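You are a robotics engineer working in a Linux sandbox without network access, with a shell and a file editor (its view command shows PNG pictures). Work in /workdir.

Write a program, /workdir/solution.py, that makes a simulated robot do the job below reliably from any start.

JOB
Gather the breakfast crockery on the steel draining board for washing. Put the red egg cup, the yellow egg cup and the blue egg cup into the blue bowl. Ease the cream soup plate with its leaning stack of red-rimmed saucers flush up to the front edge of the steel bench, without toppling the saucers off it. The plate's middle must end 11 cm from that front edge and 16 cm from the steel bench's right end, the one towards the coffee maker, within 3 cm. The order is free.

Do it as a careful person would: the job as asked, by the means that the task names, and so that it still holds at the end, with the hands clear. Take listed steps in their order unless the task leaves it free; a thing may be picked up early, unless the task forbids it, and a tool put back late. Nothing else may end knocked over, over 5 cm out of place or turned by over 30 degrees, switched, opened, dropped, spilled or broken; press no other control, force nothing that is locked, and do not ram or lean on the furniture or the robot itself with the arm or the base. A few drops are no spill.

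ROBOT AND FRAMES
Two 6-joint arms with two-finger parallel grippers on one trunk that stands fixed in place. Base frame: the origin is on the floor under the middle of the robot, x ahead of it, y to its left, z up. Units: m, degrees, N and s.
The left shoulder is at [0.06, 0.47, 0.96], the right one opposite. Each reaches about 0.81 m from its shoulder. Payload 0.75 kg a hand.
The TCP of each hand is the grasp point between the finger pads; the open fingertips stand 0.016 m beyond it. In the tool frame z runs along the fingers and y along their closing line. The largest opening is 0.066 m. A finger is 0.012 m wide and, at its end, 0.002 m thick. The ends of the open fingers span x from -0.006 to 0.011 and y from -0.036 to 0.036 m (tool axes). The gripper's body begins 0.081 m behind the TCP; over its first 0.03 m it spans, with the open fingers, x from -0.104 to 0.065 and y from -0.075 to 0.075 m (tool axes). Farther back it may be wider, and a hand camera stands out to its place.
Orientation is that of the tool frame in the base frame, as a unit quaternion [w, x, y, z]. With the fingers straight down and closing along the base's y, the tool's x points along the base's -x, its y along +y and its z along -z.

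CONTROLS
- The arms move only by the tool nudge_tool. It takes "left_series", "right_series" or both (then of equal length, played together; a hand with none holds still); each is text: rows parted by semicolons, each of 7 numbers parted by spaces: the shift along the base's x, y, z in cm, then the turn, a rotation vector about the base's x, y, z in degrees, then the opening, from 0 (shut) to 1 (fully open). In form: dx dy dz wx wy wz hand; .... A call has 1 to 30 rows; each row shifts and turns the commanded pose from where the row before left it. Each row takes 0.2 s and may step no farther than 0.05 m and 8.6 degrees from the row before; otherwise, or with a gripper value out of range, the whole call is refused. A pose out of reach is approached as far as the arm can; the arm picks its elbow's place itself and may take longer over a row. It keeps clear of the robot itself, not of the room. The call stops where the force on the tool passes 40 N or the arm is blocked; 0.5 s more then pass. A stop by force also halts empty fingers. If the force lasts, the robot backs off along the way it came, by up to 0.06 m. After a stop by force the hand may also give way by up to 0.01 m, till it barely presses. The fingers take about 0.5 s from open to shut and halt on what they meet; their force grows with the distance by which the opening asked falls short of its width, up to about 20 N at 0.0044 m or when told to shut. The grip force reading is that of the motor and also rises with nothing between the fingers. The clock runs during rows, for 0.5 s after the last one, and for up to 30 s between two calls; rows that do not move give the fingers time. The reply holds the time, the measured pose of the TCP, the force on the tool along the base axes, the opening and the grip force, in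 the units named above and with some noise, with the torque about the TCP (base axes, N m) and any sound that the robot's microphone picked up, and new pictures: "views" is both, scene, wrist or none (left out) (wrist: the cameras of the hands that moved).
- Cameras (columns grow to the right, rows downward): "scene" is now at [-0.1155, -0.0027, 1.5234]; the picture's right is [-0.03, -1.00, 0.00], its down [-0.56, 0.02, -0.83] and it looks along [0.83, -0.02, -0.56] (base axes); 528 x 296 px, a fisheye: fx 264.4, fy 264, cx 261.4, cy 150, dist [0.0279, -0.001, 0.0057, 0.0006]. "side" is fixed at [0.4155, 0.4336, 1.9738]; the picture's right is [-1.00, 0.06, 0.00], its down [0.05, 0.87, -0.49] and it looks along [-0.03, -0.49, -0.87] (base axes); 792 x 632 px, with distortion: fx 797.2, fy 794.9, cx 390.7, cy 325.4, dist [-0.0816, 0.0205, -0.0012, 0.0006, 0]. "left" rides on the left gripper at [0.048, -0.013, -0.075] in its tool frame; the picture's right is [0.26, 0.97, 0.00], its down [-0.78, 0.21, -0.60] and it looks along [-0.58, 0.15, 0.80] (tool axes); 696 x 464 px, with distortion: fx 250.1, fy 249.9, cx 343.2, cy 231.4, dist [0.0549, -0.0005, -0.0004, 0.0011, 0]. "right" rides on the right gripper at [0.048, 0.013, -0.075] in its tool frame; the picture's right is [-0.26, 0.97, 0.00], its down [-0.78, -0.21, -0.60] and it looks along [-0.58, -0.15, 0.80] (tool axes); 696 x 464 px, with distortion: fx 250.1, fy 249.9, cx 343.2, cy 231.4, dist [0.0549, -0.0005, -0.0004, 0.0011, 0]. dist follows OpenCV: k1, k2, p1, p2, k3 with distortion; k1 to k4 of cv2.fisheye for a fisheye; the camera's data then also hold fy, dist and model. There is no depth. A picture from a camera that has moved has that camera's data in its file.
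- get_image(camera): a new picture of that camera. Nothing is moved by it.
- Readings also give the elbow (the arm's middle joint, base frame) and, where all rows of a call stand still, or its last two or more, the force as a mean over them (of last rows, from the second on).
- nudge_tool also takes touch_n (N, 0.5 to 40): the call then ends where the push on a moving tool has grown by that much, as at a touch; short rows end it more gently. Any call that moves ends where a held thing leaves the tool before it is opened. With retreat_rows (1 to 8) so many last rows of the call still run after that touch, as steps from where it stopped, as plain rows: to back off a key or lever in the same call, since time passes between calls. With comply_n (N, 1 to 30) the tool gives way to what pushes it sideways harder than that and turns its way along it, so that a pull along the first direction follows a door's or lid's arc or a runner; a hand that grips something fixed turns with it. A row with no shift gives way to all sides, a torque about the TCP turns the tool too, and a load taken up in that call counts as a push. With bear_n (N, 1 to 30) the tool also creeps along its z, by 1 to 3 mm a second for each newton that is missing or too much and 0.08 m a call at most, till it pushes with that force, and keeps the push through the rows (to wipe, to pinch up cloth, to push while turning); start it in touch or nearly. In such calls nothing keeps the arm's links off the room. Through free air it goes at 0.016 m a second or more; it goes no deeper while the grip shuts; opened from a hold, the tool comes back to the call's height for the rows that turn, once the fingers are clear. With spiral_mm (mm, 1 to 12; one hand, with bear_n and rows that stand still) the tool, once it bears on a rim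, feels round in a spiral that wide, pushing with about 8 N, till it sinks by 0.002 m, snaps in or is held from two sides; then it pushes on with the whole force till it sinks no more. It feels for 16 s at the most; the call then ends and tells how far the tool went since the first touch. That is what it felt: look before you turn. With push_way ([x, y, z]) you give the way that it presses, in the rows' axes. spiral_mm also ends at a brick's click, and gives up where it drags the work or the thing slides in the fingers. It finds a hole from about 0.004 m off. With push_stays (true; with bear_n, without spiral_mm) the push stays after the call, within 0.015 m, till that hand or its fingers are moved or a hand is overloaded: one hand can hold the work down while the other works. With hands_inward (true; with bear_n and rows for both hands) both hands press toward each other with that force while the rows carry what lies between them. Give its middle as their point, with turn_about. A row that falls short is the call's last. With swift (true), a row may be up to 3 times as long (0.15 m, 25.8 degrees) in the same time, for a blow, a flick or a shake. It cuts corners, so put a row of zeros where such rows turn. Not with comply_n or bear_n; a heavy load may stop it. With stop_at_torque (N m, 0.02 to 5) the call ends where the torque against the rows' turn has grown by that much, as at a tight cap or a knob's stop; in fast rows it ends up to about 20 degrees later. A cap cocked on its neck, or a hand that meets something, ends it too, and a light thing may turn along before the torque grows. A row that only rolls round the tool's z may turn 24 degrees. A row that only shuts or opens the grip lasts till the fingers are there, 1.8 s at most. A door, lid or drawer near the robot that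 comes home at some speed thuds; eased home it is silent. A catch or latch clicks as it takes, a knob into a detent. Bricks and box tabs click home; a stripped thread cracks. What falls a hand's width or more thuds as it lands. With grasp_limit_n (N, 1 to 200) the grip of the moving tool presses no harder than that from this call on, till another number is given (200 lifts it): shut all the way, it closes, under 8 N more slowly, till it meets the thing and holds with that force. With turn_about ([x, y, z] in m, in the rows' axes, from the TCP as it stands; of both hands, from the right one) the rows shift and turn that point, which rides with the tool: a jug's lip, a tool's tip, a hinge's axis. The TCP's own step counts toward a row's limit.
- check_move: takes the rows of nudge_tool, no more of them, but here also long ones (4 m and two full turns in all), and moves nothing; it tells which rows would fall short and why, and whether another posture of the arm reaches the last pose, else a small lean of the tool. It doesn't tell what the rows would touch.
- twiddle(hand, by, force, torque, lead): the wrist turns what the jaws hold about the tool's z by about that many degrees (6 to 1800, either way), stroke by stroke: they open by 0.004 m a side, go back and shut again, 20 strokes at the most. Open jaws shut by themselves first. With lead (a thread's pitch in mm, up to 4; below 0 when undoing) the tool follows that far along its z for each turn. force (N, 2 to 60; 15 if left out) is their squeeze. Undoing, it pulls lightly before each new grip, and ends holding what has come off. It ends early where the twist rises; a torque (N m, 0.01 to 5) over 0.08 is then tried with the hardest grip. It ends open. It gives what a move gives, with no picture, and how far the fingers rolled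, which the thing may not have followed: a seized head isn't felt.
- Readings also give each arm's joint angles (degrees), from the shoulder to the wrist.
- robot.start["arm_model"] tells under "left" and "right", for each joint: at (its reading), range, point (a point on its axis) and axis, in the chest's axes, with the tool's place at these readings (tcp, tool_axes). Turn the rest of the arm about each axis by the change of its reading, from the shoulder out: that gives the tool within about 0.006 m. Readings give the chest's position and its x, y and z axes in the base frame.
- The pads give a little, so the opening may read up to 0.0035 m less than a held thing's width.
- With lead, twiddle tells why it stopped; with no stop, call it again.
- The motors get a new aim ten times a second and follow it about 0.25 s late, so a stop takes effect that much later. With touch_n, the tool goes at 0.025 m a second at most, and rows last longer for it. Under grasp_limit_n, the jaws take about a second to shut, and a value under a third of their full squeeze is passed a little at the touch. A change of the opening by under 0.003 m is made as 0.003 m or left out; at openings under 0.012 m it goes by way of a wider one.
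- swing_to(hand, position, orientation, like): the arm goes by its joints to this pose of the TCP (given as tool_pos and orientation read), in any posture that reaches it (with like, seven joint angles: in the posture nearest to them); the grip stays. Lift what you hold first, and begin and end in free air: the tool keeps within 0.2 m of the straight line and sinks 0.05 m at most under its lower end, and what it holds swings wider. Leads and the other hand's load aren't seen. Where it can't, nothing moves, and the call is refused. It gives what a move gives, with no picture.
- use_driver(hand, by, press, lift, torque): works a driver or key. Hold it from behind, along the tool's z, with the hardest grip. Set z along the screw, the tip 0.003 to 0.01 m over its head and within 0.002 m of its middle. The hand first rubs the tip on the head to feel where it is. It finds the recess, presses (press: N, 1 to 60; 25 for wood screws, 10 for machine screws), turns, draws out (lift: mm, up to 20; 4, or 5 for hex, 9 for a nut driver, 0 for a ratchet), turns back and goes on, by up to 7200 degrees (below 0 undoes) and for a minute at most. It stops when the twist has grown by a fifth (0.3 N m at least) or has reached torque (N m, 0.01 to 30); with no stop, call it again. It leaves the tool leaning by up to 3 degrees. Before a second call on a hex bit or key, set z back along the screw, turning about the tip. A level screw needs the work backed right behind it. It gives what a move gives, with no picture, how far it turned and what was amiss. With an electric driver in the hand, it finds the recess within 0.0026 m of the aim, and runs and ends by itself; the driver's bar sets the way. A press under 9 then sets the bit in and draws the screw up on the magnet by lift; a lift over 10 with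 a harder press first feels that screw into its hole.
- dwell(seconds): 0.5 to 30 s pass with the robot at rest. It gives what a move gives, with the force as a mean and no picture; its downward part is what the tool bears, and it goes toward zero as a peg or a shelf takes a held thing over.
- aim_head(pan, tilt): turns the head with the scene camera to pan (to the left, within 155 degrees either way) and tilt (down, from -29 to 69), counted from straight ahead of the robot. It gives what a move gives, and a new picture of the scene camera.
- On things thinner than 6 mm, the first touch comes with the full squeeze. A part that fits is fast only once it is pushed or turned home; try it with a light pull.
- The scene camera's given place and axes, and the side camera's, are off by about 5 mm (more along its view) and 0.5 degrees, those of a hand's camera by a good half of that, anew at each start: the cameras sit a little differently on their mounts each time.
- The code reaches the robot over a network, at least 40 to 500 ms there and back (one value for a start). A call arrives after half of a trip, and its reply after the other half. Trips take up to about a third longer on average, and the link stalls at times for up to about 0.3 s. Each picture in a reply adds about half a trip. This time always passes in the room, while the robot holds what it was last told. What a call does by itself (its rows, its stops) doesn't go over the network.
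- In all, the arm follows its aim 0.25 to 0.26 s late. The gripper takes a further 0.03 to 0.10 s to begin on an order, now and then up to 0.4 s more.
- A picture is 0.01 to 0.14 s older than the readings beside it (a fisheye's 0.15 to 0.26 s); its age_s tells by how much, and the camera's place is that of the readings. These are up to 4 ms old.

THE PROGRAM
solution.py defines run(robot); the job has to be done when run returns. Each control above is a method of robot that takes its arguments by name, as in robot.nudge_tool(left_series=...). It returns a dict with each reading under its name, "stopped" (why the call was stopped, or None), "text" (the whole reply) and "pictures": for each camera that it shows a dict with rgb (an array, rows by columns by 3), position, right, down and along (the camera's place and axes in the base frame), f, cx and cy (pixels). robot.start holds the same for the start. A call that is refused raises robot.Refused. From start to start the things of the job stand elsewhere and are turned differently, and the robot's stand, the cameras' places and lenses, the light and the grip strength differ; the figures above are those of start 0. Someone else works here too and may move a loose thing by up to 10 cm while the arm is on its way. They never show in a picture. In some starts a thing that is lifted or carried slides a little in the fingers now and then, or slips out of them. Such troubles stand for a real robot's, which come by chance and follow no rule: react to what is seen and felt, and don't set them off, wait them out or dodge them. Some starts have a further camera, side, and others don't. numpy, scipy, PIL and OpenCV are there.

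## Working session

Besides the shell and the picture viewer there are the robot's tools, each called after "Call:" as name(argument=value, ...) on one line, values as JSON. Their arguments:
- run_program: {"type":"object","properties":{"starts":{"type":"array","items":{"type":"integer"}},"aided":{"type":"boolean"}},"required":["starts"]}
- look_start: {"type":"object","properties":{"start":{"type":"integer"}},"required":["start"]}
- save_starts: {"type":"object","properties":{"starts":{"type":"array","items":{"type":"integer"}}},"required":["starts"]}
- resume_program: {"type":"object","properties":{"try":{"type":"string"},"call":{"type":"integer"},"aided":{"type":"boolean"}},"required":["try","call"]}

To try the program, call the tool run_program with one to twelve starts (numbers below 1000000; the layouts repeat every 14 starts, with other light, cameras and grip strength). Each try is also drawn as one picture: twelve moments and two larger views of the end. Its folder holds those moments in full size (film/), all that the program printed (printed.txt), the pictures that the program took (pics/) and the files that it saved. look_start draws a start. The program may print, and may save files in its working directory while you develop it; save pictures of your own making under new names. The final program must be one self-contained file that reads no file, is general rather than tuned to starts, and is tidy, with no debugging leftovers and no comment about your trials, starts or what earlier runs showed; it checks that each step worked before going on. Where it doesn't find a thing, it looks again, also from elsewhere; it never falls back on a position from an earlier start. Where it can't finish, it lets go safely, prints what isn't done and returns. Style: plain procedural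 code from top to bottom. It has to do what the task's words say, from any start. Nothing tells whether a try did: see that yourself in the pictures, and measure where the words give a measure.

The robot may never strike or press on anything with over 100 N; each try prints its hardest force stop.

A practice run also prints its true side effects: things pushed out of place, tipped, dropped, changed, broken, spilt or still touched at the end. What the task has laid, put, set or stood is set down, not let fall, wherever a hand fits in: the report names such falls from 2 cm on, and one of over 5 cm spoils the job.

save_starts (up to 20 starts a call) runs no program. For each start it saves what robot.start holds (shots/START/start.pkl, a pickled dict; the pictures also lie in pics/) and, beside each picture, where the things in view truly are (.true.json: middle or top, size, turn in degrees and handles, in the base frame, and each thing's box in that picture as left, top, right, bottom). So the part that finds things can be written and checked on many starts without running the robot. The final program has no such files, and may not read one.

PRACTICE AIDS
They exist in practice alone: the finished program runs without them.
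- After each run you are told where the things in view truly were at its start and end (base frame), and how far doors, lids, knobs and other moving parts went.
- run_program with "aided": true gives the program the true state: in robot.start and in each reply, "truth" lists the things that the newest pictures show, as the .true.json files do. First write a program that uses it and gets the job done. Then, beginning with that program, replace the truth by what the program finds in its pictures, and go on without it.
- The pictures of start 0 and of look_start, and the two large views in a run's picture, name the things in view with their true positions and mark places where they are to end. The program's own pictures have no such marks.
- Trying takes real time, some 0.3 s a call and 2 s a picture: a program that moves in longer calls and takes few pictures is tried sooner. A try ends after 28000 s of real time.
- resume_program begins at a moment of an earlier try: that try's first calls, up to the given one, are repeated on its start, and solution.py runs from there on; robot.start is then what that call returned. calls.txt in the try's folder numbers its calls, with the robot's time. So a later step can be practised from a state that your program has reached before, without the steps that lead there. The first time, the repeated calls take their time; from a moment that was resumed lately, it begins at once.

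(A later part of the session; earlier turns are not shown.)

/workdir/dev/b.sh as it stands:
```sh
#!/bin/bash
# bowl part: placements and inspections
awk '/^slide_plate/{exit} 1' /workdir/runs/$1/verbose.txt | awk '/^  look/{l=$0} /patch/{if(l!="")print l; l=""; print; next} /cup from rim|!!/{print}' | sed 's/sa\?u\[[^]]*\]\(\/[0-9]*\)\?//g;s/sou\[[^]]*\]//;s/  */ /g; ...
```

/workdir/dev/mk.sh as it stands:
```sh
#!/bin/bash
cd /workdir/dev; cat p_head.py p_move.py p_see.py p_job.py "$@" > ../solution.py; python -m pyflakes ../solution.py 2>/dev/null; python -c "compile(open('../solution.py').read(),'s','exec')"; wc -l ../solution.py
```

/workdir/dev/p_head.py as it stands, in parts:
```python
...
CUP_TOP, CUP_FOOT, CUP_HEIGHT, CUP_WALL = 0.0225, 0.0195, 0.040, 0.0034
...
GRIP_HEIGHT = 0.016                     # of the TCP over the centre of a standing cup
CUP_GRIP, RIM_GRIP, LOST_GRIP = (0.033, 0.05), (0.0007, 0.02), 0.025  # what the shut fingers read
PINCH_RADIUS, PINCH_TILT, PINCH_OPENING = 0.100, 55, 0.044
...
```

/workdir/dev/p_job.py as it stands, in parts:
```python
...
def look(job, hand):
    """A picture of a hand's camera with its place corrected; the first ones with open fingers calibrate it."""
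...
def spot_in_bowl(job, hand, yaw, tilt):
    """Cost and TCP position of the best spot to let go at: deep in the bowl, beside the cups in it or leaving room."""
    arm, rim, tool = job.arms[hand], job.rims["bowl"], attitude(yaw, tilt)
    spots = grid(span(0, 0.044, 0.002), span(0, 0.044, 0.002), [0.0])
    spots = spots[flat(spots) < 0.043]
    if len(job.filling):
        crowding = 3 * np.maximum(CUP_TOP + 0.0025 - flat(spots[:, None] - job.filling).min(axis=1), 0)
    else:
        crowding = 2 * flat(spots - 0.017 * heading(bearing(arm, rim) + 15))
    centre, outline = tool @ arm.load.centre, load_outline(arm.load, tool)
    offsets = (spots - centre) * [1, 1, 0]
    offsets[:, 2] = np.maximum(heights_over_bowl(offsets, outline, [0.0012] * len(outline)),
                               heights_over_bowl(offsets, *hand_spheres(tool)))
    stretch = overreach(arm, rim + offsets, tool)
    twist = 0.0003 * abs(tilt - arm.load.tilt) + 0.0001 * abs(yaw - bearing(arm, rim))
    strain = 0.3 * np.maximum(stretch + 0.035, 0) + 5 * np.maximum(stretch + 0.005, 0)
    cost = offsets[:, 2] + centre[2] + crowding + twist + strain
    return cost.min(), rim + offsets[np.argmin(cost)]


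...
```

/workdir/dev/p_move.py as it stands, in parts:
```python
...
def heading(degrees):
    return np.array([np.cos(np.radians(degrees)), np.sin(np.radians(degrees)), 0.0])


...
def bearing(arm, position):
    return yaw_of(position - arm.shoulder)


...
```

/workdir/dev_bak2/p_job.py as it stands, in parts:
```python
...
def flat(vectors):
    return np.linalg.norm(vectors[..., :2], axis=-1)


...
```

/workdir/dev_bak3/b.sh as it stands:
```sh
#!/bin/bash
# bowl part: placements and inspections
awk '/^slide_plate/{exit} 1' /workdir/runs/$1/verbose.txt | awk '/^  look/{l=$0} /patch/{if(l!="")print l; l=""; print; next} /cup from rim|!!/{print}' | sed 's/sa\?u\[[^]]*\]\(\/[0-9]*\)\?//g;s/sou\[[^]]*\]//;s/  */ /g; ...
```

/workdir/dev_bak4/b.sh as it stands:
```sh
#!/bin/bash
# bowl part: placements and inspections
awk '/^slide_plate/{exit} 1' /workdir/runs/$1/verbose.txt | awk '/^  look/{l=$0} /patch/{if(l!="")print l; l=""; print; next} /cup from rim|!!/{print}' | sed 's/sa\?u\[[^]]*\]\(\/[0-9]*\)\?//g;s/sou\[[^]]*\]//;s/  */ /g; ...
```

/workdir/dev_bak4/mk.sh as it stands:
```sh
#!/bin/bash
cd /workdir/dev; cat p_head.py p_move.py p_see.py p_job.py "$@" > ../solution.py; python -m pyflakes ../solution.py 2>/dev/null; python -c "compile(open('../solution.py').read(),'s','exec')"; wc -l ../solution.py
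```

Call:
run_program(starts=[120,118,117,122], aided=true)

```text
start 120: the program ran to its end; ended at 202 s after 118 calls; force stops 0; side effects: none; picture: runs/020_start120/film.png
truly, at the start (base frame, m): egg cup middle [0.325, -0.041, 0.92], turned 28.0 degrees; bowl middle [0.425, 0.097, 0.932], turned -94.0 degrees; egg cup middle [0.277, 0.134, 0.92], turned 80.0 degrees; egg cup middle [0.278, 0.061, 0.92], turned 44.0 degrees; soup plate middle [0.5, -0.1, 0.92], turned -90.0 degrees; steel draining board top [0.45, -0.03, 0.9], turned -90.0 degrees; coffee maker switch middle [0.424, -0.336, 1.01], turned to -0.0 degrees (shut 0.0, open 24.0); saucer middle [0.505, -0.111, 0.925], turned -90.0 degrees; saucer middle [0.5, -0.106, 0.916], turned -90.0 degrees; small jar middle [0.33, -0.328, 0.851], turned -90.0 degrees; coffee maker middle [0.404, -0.455, 1.076], turned -136.0 degrees; coffee maker water arm with the filter lid middle [0.365, -0.5, 1.228], turned to 0.0 degrees (shut 0.0, open 75.0); filter holder middle [0.344, -0.521, 1.15], turned -116.0 degrees; pull-out bread board middle [0.491, -0.047, 0.836], slid to 0.0 (shut 0.0, open 0.32); lid middle [0.725, 0.16, 1.088], turned -70.0 degrees; coffee jug middle [0.346, -0.528, 1.024], turned -104.0 degrees
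truly, at the end (base frame, m): egg cup middle [0.402, 0.056, 0.954], turned 42.0 degrees; bowl middle [0.417, 0.091, 0.932], turned -96.0 degrees; egg cup middle [0.438, 0.083, 0.93], turned 89.0 degrees; egg cup middle [0.397, 0.1, 0.934], turned 52.0 degrees; soup plate middle [0.344, -0.093, 0.92], turned -90.0 degrees; steel draining board top [0.45, -0.03, 0.9], turned -90.0 degrees; filter holder middle [0.344, -0.521, 1.15], turned -116.0 degrees; coffee maker water arm with the filter lid middle [0.365, -0.5, 1.228], turned to 0.0 degrees (shut 0.0, open 75.0); coffee maker switch middle [0.424, -0.336, 1.01], turned to -0.0 degrees (shut 0.0, open 24.0); coffee jug middle [0.346, -0.528, 1.024], turned -104.0 degrees; coffee maker middle [0.404, -0.455, 1.076], turned -136.0 degrees; saucer middle [0.35, -0.103, 0.925], turned -90.0 degrees; saucer middle [0.346, -0.098, 0.916], turned -90.0 degrees; coffee maker tank lid middle [0.526, -0.438, 1.274], turned to 100.0 degrees (shut 0.0, open 105.0); dishwasher power button middle [0.246, -0.333, 0.757], slid to -0.0 (shut 0.0, open 0.004); kettle switch middle [0.318, -0.432, 1.536], turned to 0.0 degrees (shut 0.0, open 14.0)
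truly, parts that move: coffee maker switch turns from 0 (shut) to 24 (open) degrees: -0 at the start, -0 to -0 on the way, -0 at the end; coffee maker water arm with the filter lid turns from 0 (shut) to 75 (open) degrees: 0 at the start, 0 to 0 on the way, 0 at the end; pull-out bread board slides from 0 (shut) to 320 (open) mm: 0 at the start, 0 to 0 on the way, 0 at the end; coffee maker tank lid turns from 0 (shut) to 105 (open) degrees: 100 at the start, 100 to 100 on the way, 100 at the end; dishwasher power button slides from 0 (shut) to 4 (open) mm: -0 at the start, -0 to -0 on the way, -0 at the end; dishwasher start button slides from 0 (shut) to 4 (open) mm: -0 at the start, -0 to -0 on the way, -0 at the end; kettle switch turns from 0 (shut) to 14 (open) degrees: 0 at the start, 0 to 0 on the way, 0 at the end; top sink bench drawer slides from 0 (shut) to 380 (open) mm: 0 at the start, 0 to 0 on the way, 0 at the end
Done.

start 118: the program ran to its end; ended at 229 s after 128 calls; force stops 0; side effects: none; picture: runs/020_start118/film.png
truly, at the start (base frame, m): egg cup middle [0.414, -0.16, 0.92], turned -127.0 degrees; bowl middle [0.588, 0.014, 0.932], turned 141.0 degrees; egg cup middle [0.43, 0.026, 0.92], turned -71.0 degrees; egg cup middle [0.406, -0.072, 0.92], turned 74.0 degrees; soup plate middle [0.6, -0.2, 0.92], turned -90.0 degrees; steel draining board top [0.55, -0.13, 0.9], turned -90.0 degrees; coffee maker switch middle [0.524, -0.436, 1.01], turned to -0.0 degrees (shut 0.0, open 24.0); saucer middle [0.605, -0.211, 0.925], turned -90.0 degrees; saucer middle [0.6, -0.206, 0.916], turned -90.0 degrees; small jar middle [0.43, -0.428, 0.851], turned -90.0 degrees; coffee maker middle [0.504, -0.555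, 1.076], turned -136.0 degrees; pull-out bread board middle [0.591, -0.147, 0.836], slid to 0.0 (shut 0.0, open 0.32); filter holder middle [0.444, -0.621, 1.15], turned -116.0 degrees; coffee maker water arm with the filter lid middle [0.465, -0.6, 1.228], turned to 0.0 degrees (shut 0.0, open 75.0)
truly, at the end (base frame, m): egg cup middle [0.592, 0.056, 0.959], turned -112.0 degrees; bowl middle [0.576, 0.021, 0.932], turned 155.0 degrees; egg cup middle [0.589, 0.015, 0.924], turned -44.0 degrees; egg cup middle [0.551, 0.033, 0.942], turned 92.0 degrees; soup plate middle [0.449, -0.19, 0.92], turned -89.0 degrees; steel draining board top [0.55, -0.13, 0.9], turned -90.0 degrees; saucer middle [0.457, -0.201, 0.925], turned -91.0 degrees; saucer middle [0.452, -0.196, 0.916], turned -91.0 degrees; coffee maker switch middle [0.524, -0.436, 1.01], turned to -0.0 degrees (shut 0.0, open 24.0); filter holder middle [0.444, -0.621, 1.15], turned -116.0 degrees; coffee maker water arm with the filter lid middle [0.465, -0.6, 1.228], turned to 0.0 degrees (shut 0.0, open 75.0); small jar middle [0.43, -0.428, 0.851], turned -90.0 degrees; coffee jug middle [0.446, -0.628, 1.024], turned -104.0 degrees; coffee maker middle [0.504, -0.555, 1.076], turned -136.0 degrees
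truly, parts that move: coffee maker switch turns from 0 (shut) to 24 (open) degrees: -0 at the start, -0 to -0 on the way, -0 at the end; pull-out bread board slides from 0 (shut) to 320 (open) mm: 0 at the start, 0 to 0 on the way, 0 at the end; coffee maker water arm with the filter lid turns from 0 (shut) to 75 (open) degrees: 0 at the start, 0 to 0 on the way, 0 at the end; dishwasher power button slides from 0 (shut) to 4 (open) mm: -0 at the start, -0 to -0 on the way, -0 at the end; top sink bench drawer slides from 0 (shut) to 380 (open) mm: 0 at the start, 0 to 0 on the way, 0 at the end; second sink bench drawer slides from 0 (shut) to 380 (open) mm: 0 at the start, 0 to 0 on the way, 0 at the end; tap spout turns from -50 (shut) to 50 (open) degrees: 18 at the start, 18 to 18 on the way, 18 at the end; tap lever turns from 0 (shut) to 25 (open) degrees: -0 at the start, -0 to -0 on the way, -0 at the end
Done.

start 117: the program ran to its end; ended at 231 s after 136 calls; force stops 0; side effects: none; picture: runs/020_start117/film.png
truly, at the start (base frame, m): egg cup middle [0.421, -0.229, 0.92], turned -179.0 degrees; bowl middle [0.565, 0.06, 0.932], turned -86.0 degrees; egg cup middle [0.439, 0.095, 0.92], turned -16.0 degrees; egg cup middle [0.372, -0.032, 0.92], turned -157.0 degrees; soup plate middle [0.6, -0.15, 0.92], turned -90.0 degrees; steel draining board top [0.55, -0.08, 0.9], turned -90.0 degrees; coffee maker switch middle [0.524, -0.386, 1.01], turned to -0.0 degrees (shut 0.0, open 24.0); small jar middle [0.43, -0.378, 0.851], turned -90.0 degrees; filter holder middle [0.444, -0.571, 1.15], turned -116.0 degrees; coffee maker middle [0.504, -0.505, 1.076], turned -136.0 degrees; coffee maker water arm with the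 filter lid middle [0.465, -0.55, 1.228], turned to 0.0 degrees (shut 0.0, open 75.0); saucer middle [0.605, -0.161, 0.925], turned -90.0 degrees; saucer middle [0.6, -0.156, 0.916], turned -90.0 degrees; coffee jug middle [0.446, -0.578, 1.024], turned -104.0 degrees; dishwasher power button middle [0.346, -0.383, 0.757], slid to -0.0 (shut 0.0, open 0.004)
truly, at the end (base frame, m): egg cup middle [0.546, 0.038, 0.942], turned -84.0 degrees; bowl middle [0.562, 0.061, 0.932], turned -86.0 degrees; egg cup middle [0.582, 0.056, 0.929], turned -5.0 degrees; egg cup middle [0.548, 0.08, 0.937], turned -129.0 degrees; soup plate middle [0.443, -0.14, 0.92], turned -92.0 degrees; steel draining board top [0.55, -0.08, 0.9], turned -90.0 degrees; filter holder middle [0.444, -0.571, 1.15], turned -116.0 degrees; coffee maker water arm with the filter lid middle [0.465, -0.55, 1.228], turned to 0.0 degrees (shut 0.0, open 75.0); coffee maker switch middle [0.524, -0.386, 1.01], turned to -0.0 degrees (shut 0.0, open 24.0); coffee jug middle [0.446, -0.578, 1.024], turned -104.0 degrees; small jar middle [0.43, -0.378, 0.851], turned -90.0 degrees; saucer middle [0.45, -0.141, 0.924], turned -82.0 degrees; saucer middle [0.448, -0.14, 0.916], turned -82.0 degrees; coffee maker middle [0.504, -0.505, 1.076], turned -136.0 degrees; dishwasher power button middle [0.346, -0.383, 0.757], slid to -0.0 (shut 0.0, open 0.004)
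truly, parts that move: coffee maker switch turns from 0 (shut) to 24 (open) degrees: -0 at the start, -0 to -0 on the way, -0 at the end; coffee maker water arm with the filter lid turns from 0 (shut) to 75 (open) degrees: 0 at the start, 0 to 0 on the way, 0 at the end; dishwasher power button slides from 0 (shut) to 4 (open) mm: -0 at the start, -0 to -0 on the way, -0 at the end; pull-out bread board slides from 0 (shut) to 320 (open) mm: 0 at the start, 0 to 0 on the way, 0 at the end; top sink bench drawer slides from 0 (shut) to 380 (open) mm: 0 at the start, 0 to 0 on the way, 0 at the end; second sink bench drawer slides from 0 (shut) to 380 (open) mm: 0 at the start, 0 to 0 on the way, 0 at the end; dishwasher start button slides from 0 (shut) to 4 (open) mm: -0 at the start, -0 to -0 on the way, -0 at the end
Done.

start 122: the program ran to its end; ended at 259 s after 138 calls; force stops 0; side effects: none; picture: runs/020_start122/film.png
truly, at the start (base frame, m): egg cup middle [0.354, -0.152, 0.92], turned 106.0 degrees; bowl middle [0.621, 0.074, 0.932], turned 72.0 degrees; egg cup middle [0.487, 0.067, 0.92], turned -11.0 degrees; egg cup middle [0.368, -0.03, 0.92], turned -76.0 degrees; soup plate middle [0.55, -0.15, 0.92], turned -90.0 degrees; steel draining board top [0.5, -0.08, 0.9], turned -90.0 degrees; coffee maker switch middle [0.474, -0.386, 1.01], turned to -0.0 degrees (shut 0.0, open 24.0); saucer middle [0.555, -0.161, 0.925], turned -90.0 degrees; saucer middle [0.55, -0.156, 0.916], turned -90.0 degrees; small jar middle [0.38, -0.378, 0.851], turned -90.0 degrees; coffee maker middle [0.454, -0.505, 1.076], turned -136.0 degrees; filter holder middle [0.394, -0.571, 1.15], turned -116.0 degrees; coffee maker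 water arm with the filter lid middle [0.415, -0.55, 1.228], turned to 0.0 degrees (shut 0.0, open 75.0); pull-out bread board middle [0.541, -0.097, 0.836], slid to 0.0 (shut 0.0, open 0.32); coffee jug middle [0.396, -0.578, 1.024], turned -104.0 degrees; coffee maker tank lid middle [0.576, -0.488, 1.274], turned to 100.0 degrees (shut 0.0, open 105.0)
truly, at the end (base frame, m): egg cup middle [0.595, 0.044, 0.96], turned 141.0 degrees; bowl middle [0.619, 0.075, 0.932], turned 71.0 degrees; egg cup middle [0.598, 0.09, 0.939], turned -8.0 degrees; egg cup middle [0.633, 0.068, 0.926], turned -53.0 degrees; soup plate middle [0.397, -0.143, 0.92], turned -92.0 degrees; steel draining board top [0.5, -0.08, 0.9], turned -90.0 degrees; filter holder middle [0.394, -0.571, 1.15], turned -116.0 degrees; coffee maker water arm with the filter lid middle [0.415, -0.55, 1.228], turned to 0.0 degrees (shut 0.0, open 75.0); coffee maker switch middle [0.474, -0.386, 1.01], turned to -0.0 degrees (shut 0.0, open 24.0); coffee jug middle [0.396, -0.578, 1.024], turned -104.0 degrees; small jar middle [0.38, -0.378, 0.851], turned -90.0 degrees; saucer middle [0.407, -0.148, 0.925], turned -85.0 degrees; saucer middle [0.403, -0.144, 0.917], turned -86.0 degrees; coffee maker middle [0.454, -0.505, 1.076], turned -136.0 degrees; dishwasher power button middle [0.296, -0.383, 0.757], slid to -0.0 (shut 0.0, open 0.004); dishwasher start button middle [0.296, -0.455, 0.757], slid to -0.0 (shut 0.0, open 0.004)
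truly, parts that move: coffee maker switch turns from 0 (shut) to 24 (open) degrees: -0 at the start, -0 to -0 on the way, -0 at the end; coffee maker water arm with the filter lid turns from 0 (shut) to 75 (open) degrees: 0 at the start, 0 to 0 on the way, 0 at the end; pull-out bread board slides from 0 (shut) to 320 (open) mm: 0 at the start, 0 to 0 on the way, 0 at the end; coffee maker tank lid turns from 0 (shut) to 105 (open) degrees: 100 at the start, 100 to 100 on the way, 100 at the end; dishwasher power button slides from 0 (shut) to 4 (open) mm: -0 at the start, -0 to -0 on the way, -0 at the end; dishwasher start button slides from 0 (shut) to 4 (open) mm: -0 at the start, -0 to -0 on the way, -0 at the end; top sink bench drawer slides from 0 (shut) to 380 (open) mm: 0 at the start, 0 to 0 on the way, 0 at the end; second sink bench drawer slides from 0 (shut) to 380 (open) mm: 0 at the start, 0 to 0 on the way, 0 at the end
Done.
```

```bash
cd /workdir; ls runs/020_start118 runs/018_start118; cat dev/t30.py; dev/b.sh 020_start118; dev/b.sh 020_start122; dev/b.sh 020_start117; dev/b.sh 020_start120
```

```text
runs/018_start118:
calls.txt
film
film.png
pics
printed.txt
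solution.py

runs/020_start118:
calls.txt
film
film.png
log.pkl
pics
printed.txt
solution.py
verbose.txt
import pickle,glob,sys,numpy as np
np.set_printoptions(precision=0,suppress=True)
for f in sorted(sum([glob.glob(f'/workdir/runs/{r}_*/log.pkl') for r in sys.argv[1:]],[])):
    L=pickle.load(open(f,'rb')); ks=[k for k,l in enumerate(L) if any(x[0]=='cloud' for x in l['fits'])]
    if not ks: continue
    k=ks[-1]; g=lambda l,n:np.array([t['centre'] for t in l['truth'] if t['name']==n])*1000
    try:
        b0,b1,b2=(g(L[j],'bowl')[0] for j in (k-2,k-1,k)); c1=g(L[k-1],'egg cup'); c1=c1[np.argmax(c1[:,2])]; c2=g(L[k],'egg cup')
    except Exception: continue
    top=c2[np.argmax(c2[:,2])]; tilt=[t.get('tilt',0) for t in L[k]['truth'] if t['name']=='egg cup'][np.argmax(c2[:,2])]
    print(f.split('/')[3][2:],'bowl: lower %.0f release %.0f'%(np.hypot(*(b1-b0)[:2]),np.hypot(*(b2-b1)[:2])),'held r %.0f z %.0f'%(np.hypot(*(c1-b1)[:2]),c1[2]),'end',np.sort(c2[:,2]),'r %.0f tilt %.0f'%(np.hypot(*(top-b2)[:2]),tilt))

 lowered t26 [598 15 951] err [1 3 1] cup from rim [12 -6 -29] aside -0
 look 6 left egg[414 -160 920] bow[581 15 932] egg[588 10 924] egg[406 -72 920]  patch red 236 [8 -6]
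 lowered t82 [550 35 971] err [-1 0 0] cup from rim [-34 14 -9] aside 1
 look 13 left egg[414 -160 920] bow[573 17 932] egg[586 10 924]/1 egg[548 29 942]/13  patch red 216 [16 -8] patch yellow 402 [-21 13]
 lowered t130 [410 -3 935] err [0 -1 6] cup from rim [-165 -22 -45] aside 0
 lowered t162 [593 61 983] err [1 -3 1] cup from rim [18 38 4] aside -4
 look 25 left egg[592 56 959]/21 bow[576 21 932] egg[589 15 924] egg[551 33 942]/12  patch red 188 [17 -11] patch yellow 408 [-21 13] patch blue 324 [27 41]


 lowered t35 [638 69 957] err [-3 -1 -3] cup from rim [14 -4 -26] aside 0
 look 6 left egg[354 -152 920] bow[621 74 932] egg[487 67 920] egg[629 70 924]  patch yellow 194 [12 -6]
 lowered t97 [599 99 971] err [-1 0 -2] cup from rim [-24 26 -10] aside 0
 look 13 left egg[354 -152 920] bow[619 76 932] egg[600 91 938]/9 egg[633 68 926]/6  patch red 212 [-14 10] patch yellow 220 [19 -12]
 lowered t148 [365 -5 939] err [-2 -1 1] cup from rim [-273 -90 -39] aside 0
 lowered t184 [592 49 980] err [-1 0 5] cup from rim [-22 -32 -3] aside 4
 look 25 left egg[595 44 960]/19 bow[619 75 932] egg[598 90 939]/8 egg[633 68 926]/5  patch red 198 [-17 9] patch yellow 220 [20 -12] patch blue 396 [-26 -39]


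 lowered t30 [580 48 949] err [-2 1 1] cup from rim [14 -6 -33] aside 1
 look 6 left egg[421 -229 920] bow[565 60 932] egg[576 55 924] egg[372 -32 920]  patch red 184 [18 -8]
 lowered t86 [543 66 961] err [-1 0 1] cup from rim [-22 12 -23] aside 2
 look 13 left egg[421 -229 920] bow[562 61 932] egg[576 52 926]/7 egg[541 73 939]/4  patch red 212 [22 -12] patch yellow 224 [-16 12]
 lowered t136 [414 -4 932] err [0 0 2] cup from rim [-162 -62 -45] aside 0
 lowered t168 [521 24 1005] err [-1 -1 1] cup from rim [-18 -36 -5] aside 21
 look 25 left egg[546 38 942]/12 bow[562 61 932] egg[582 56 929]/18 egg[548 80 937]/18  patch red 226 [29 -6] patch yellow 288 [-6 23] patch blue 298 [-7 -27]


 lowered t32 [442 90 947] err [-2 -1 0] cup from rim [14 -8 -33] aside 1
 look 6 left egg[325 -41 920] bow[425 97 932] egg[436 90 924] egg[278 61 920]  patch red 212 [8 -1]
 lowered t85 [398 117 970] err [-3 0 0] cup from rim [-30 20 -9] aside 3
 look 13 left egg[325 -41 920] bow[422 99 932] egg[438 92 927]/10 egg[400 108 937]/7  patch red 162 [23 -9] patch yellow 302 [-24 13]
 lowered t138 [402 68 979] err [1 1 -1] cup from rim [-20 -34 -1] aside 6
 look 20 left egg[402 56 954]/18 bow[417 91 932] egg[438 83 930]/23 egg[397 100 934]/41  patch red 216 [28 -7] patch yellow 272 [-21 4] patch blue 340 [-20 -41]
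```

```bash
cd /workdir/dev && cat > t33.py <<'EOF'
import pickle,glob,sys,numpy as np
np.set_printoptions(precision=0,suppress=True)
ang=lambda v:np.degrees(np.arctan2(v[1],v[0])); wrap=lambda a:(a+180)%360-180
rows=[]
for f in sorted(sum([glob.glob(f'/workdir/runs/{r}_*/log.pkl') for r in sys.argv[1:]],[])):
    L=pickle.load(open(f,'rb')); ks=[k for k,l in enumerate(L) if any(x[0]=='cloud' for x in l['fits']) and l['truth']]
    st={}
    for k in ks:
        T=L[k]['truth']; b=[np.array(t['centre']) for t in T if t['name']=='bowl']
        if not b: continue
        b=b[0]; C=[(1000*(np.array(t['centre'])-b*[1,1,0]),t.get('tilt',0)) for t in T if t['name']=='egg cup' and np.hypot(*(np.array(t['centre'])-b)[:2])<0.06]
        C.sort(key=lambda c:c[0][2]); st[len(C)]=(b,C)
    if 3 not in st or 2 not in st: continue
    be=ang(st[2][0]-[0.06,0.47,0]); d=lambda C:' '.join('(r%2.0f a%4.0f z%3.0f t%2.0f)'%(np.hypot(*c[:2]),wrap(ang(c)-be),c[2],t) for c,t in C)
    A,B=st[2][1]; sep=abs(wrap(ang(A[0])-ang(B[0])))
    rows.append((st[3][1][2][0][2],'%-9s'%f.split('/')[3].replace('_start','.'),'R%3.0f'%(1000*np.hypot(*(st[2][0]-[0.06,0.47,0])[:2])),d(st[2][1]),'sep%4.0f'%sep,'|',d(st[3][1]),'mv %.0f %.0f'%(1000*np.hypot(*(st[2][0]-st.get(1,st[2])[0])[:2]),1000*np.hypot(*(st[3][0]-st[2][0])[:2]))))
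for r in sorted(rows): print(*r[1:])
EOF
python t33.py 014 015 017 019 020
```

```text
017.24    R685 (r16 a -15 z927 t 8) (r25 a 143 z939 t 4) sep 159 | (r23 a  20 z930 t22) (r25 a-105 z939 t17) (r26 a 134 z940 t31) mv 5 21
015.14    R630 (r16 a  12 z926 t 6) (r26 a-172 z940 t 8) sep 176 | (r19 a  33 z929 t16) (r26 a 167 z938 t21) (r27 a -84 z941 t11) mv 8 6
015.13    R629 (r16 a -14 z926 t 6) (r25 a 167 z938 t13) sep 179 | (r20 a   3 z929 t16) (r27 a 134 z936 t48) (r29 a-110 z942 t17) mv 1 13
019.117   R651 (r15 a  11 z925 t 4) (r26 a-173 z941 t 1) sep 176 | (r19 a  33 z929 t16) (r26 a 165 z939 t11) (r28 a -86 z942 t 6) mv 0 9
020.117   R648 (r17 a   6 z926 t 7) (r24 a-171 z939 t 4) sep 177 | (r21 a  25 z929 t18) (r24 a 166 z937 t18) (r28 a -86 z942 t12) mv 3 0
017.21    R534 (r16 a  32 z926 t 6) (r25 a-134 z940 t 5) sep 166 | (r19 a  18 z928 t14) (r25 a-117 z939 t 9) (r29 a 131 z943 t 7) mv 4 10
017.27    R625 (r15 a  11 z928 t167) (r24 a-163 z938 t13) sep 174 | (r17 a  38 z929 t163) (r26 a 176 z939 t30) (r29 a -81 z943 t16) mv 5 11
014.5     R650 (r16 a  20 z926 t 7) (r25 a-170 z939 t10) sep 170 | (r18 a  33 z928 t13) (r25 a 172 z939 t22) (r29 a -82 z944 t 7) mv 1 0
015.9     R568 (r15 a  19 z924 t 1) (r28 a-137 z944 t13) sep 156 | (r17 a   3 z927 t 8) (r28 a-131 z943 t11) (r30 a 123 z944 t 3) mv 2 9
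014.10    R685 (r16 a  28 z926 t 5) (r27 a-179 z940 t 7) sep 153 | (r18 a  35 z927 t 9) (r26 a 179 z940 t 9) (r31 a -72 z946 t 5) mv 0 9
017.22    R523 (r18 a  26 z927 t 9) (r22 a-155 z937 t12) sep 179 | (r22 a  33 z930 t24) (r22 a-168 z935 t25) (r34 a -76 z946 t43) mv 3 11
017.23    R565 (r15 a  15 z925 t 3) (r26 a 177 z941 t 6) sep 162 | (r16 a  24 z926 t 7) (r28 a 164 z942 t 8) (r31 a -94 z946 t13) mv 3 8
014.1     R639 (r16 a  21 z925 t 4) (r26 a-161 z939 t11) sep 178 | (r26 a  40 z932 t33) (r21 a-149 z933 t75) (r34 a -75 z949 t12) mv 0 9
015.18    R701 (r17 a   6 z927 t 8) (r25 a-172 z938 t 8) sep 178 | (r18 a  22 z928 t13) (r23 a-177 z938 t10) (r32 a -82 z949 t 3) mv 4 12
015.7     R532 (r17 a  14 z926 t 5) (r25 a-152 z938 t32) sep 166 | (r18 a  13 z927 t10) (r26 a-139 z933 t56) (r32 a 113 z950 t 7) mv 0 7
015.8     R518 (r15 a  26 z925 t 2) (r27 a-156 z940 t 7) sep 178 | (r16 a  19 z925 t 3) (r25 a-168 z940 t 7) (r37 a -75 z952 t32) mv 4 10
017.25    R584 (r16 a   3 z926 t 7) (r25 a 171 z936 t40) sep 168 | (r17 a  13 z927 t10) (r26 a 163 z936 t45) (r35 a -94 z952 t10) mv 5 2
020.120   R518 (r17 a  22 z927 t10) (r24 a-157 z937 t 7) sep 179 | (r22 a  25 z930 t23) (r22 a-159 z934 t41) (r38 a -67 z954 t18) mv 4 9
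017.20    R684 (r15 a  18 z925 t 1) (r27 a-165 z941 t15) sep 177 | (r15 a  22 z924 t 0) (r28 a-169 z941 t17) (r37 a -85 z956 t26) mv 9 9
017.26    R639 (r15 a  14 z925 t 3) (r26 a-176 z941 t 7) sep 171 | (r16 a  22 z925 t 2) (r27 a 178 z942 t 7) (r35 a -90 z956 t32) mv 8 7
019.118   R690 (r14 a   7 z925 t 2) (r26 a-176 z939 t 6) sep 176 | (r14 a   7 z924 t 0) (r28 a-177 z941 t 8) (r38 a 107 z957 t27) mv 3 0
019.122   R684 (r16 a  14 z926 t 4) (r25 a-176 z939 t 2) sep 170 | (r14 a  11 z924 t 0) (r27 a-178 z941 t 4) (r38 a 101 z957 t28) mv 3 0
015.11    R584 (r18 a   3 z927 t11) (r23 a-174 z937 t 6) sep 176 | (r14 a   5 z924 t 0) (r28 a-174 z941 t 6) (r39 a -80 z959 t20) mv 4 4
020.118   R684 (r15 a  13 z924 t 1) (r28 a-164 z942 t13) sep 177 | (r14 a  17 z924 t 0) (r28 a-164 z942 t12) (r38 a 107 z959 t21) mv 8 5
014.12    R646 (r16 a  26 z926 t 5) (r25 a-165 z940 t14) sep 169 | (r16 a  30 z926 t 5) (r26 a-164 z940 t14) (r38 a -58 z960 t20) mv 1 2
020.122   R684 (r16 a   5 z926 t 6) (r24 a 177 z938 t 9) sep 171 | (r16 a   9 z926 t 5) (r26 a 180 z939 t 8) (r39 a -93 z960 t19) mv 3 1
014.3     R609 (r18 a  28 z928 t12) (r23 a-148 z938 t 6) sep 176 | (r18 a  31 z928 t12) (r23 a-148 z937 t11) (r33 a  27 z965 t45) mv 10 1
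014.0     R629 (r16 a  21 z926 t 5) (r25 a-150 z938 t10) sep 171 | (r18 a  20 z928 t12) (r23 a-154 z936 t11) (r11 a  12 z971 t13) mv 11 0
```

```bash
cd /workdir/dev && python - <<'EOF'
def sub(path, old, new):
    s = open(path).read()
    assert s.count(old) == 1, (path, old, s.count(old))
    open(path, 'w').write(s.replace(old, new))
sub('p_head.py', '''CUP_GRIP, RIM_GRIP,''', '''# A triangle of seats in the bowl: distance from the middle, direction from the arm's bearing, and how much each counts.
SEATS = [(0.017, 0, 2.0), (0.037, 130, 1.0), (0.033, -135, 0.0)]
CUP_GRIP, RIM_GRIP,''')
sub('p_job.py', '''deep in the bowl, beside the cups in it or leaving room."""''', '''deep in the bowl, near the next seat, beside the others."""''')
sub('p_job.py', '''    if len(job.filling):
        crowding = 3 * np.maximum(CUP_TOP + 0.0025 - flat(spots[:, None] - job.filling).min(axis=1), 0)
    else:
        crowding = 2 * flat(spots - 0.017 * heading(bearing(arm, rim) + 15))
''', '''    radius, direction, weight = SEATS[len(job.gathered)]
    astray = weight * flat(spots - radius * heading(bearing(arm, rim) + direction))
    crowding = 3 * np.maximum(CUP_TOP + 0.0025 - flat(spots[:, None] - job.filling).min(axis=1, initial=1.0), 0)
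''')
sub('p_job.py', "centre[2] + crowding + twist + strain", "centre[2] + astray + crowding + twist + strain")
open('hook_noplate.py','w').write('''
PLATE_TOLERANCE = 1.0
_lg = let_go
def let_go(job, hand):
    look(job, hand); _lg(job, hand)
''')
EOF
./mk.sh hook.py hook_noplate.py; awk 'length>120{print FILENAME": "FNR}' p_*.py
```

```text
1149 ../solution.py
```

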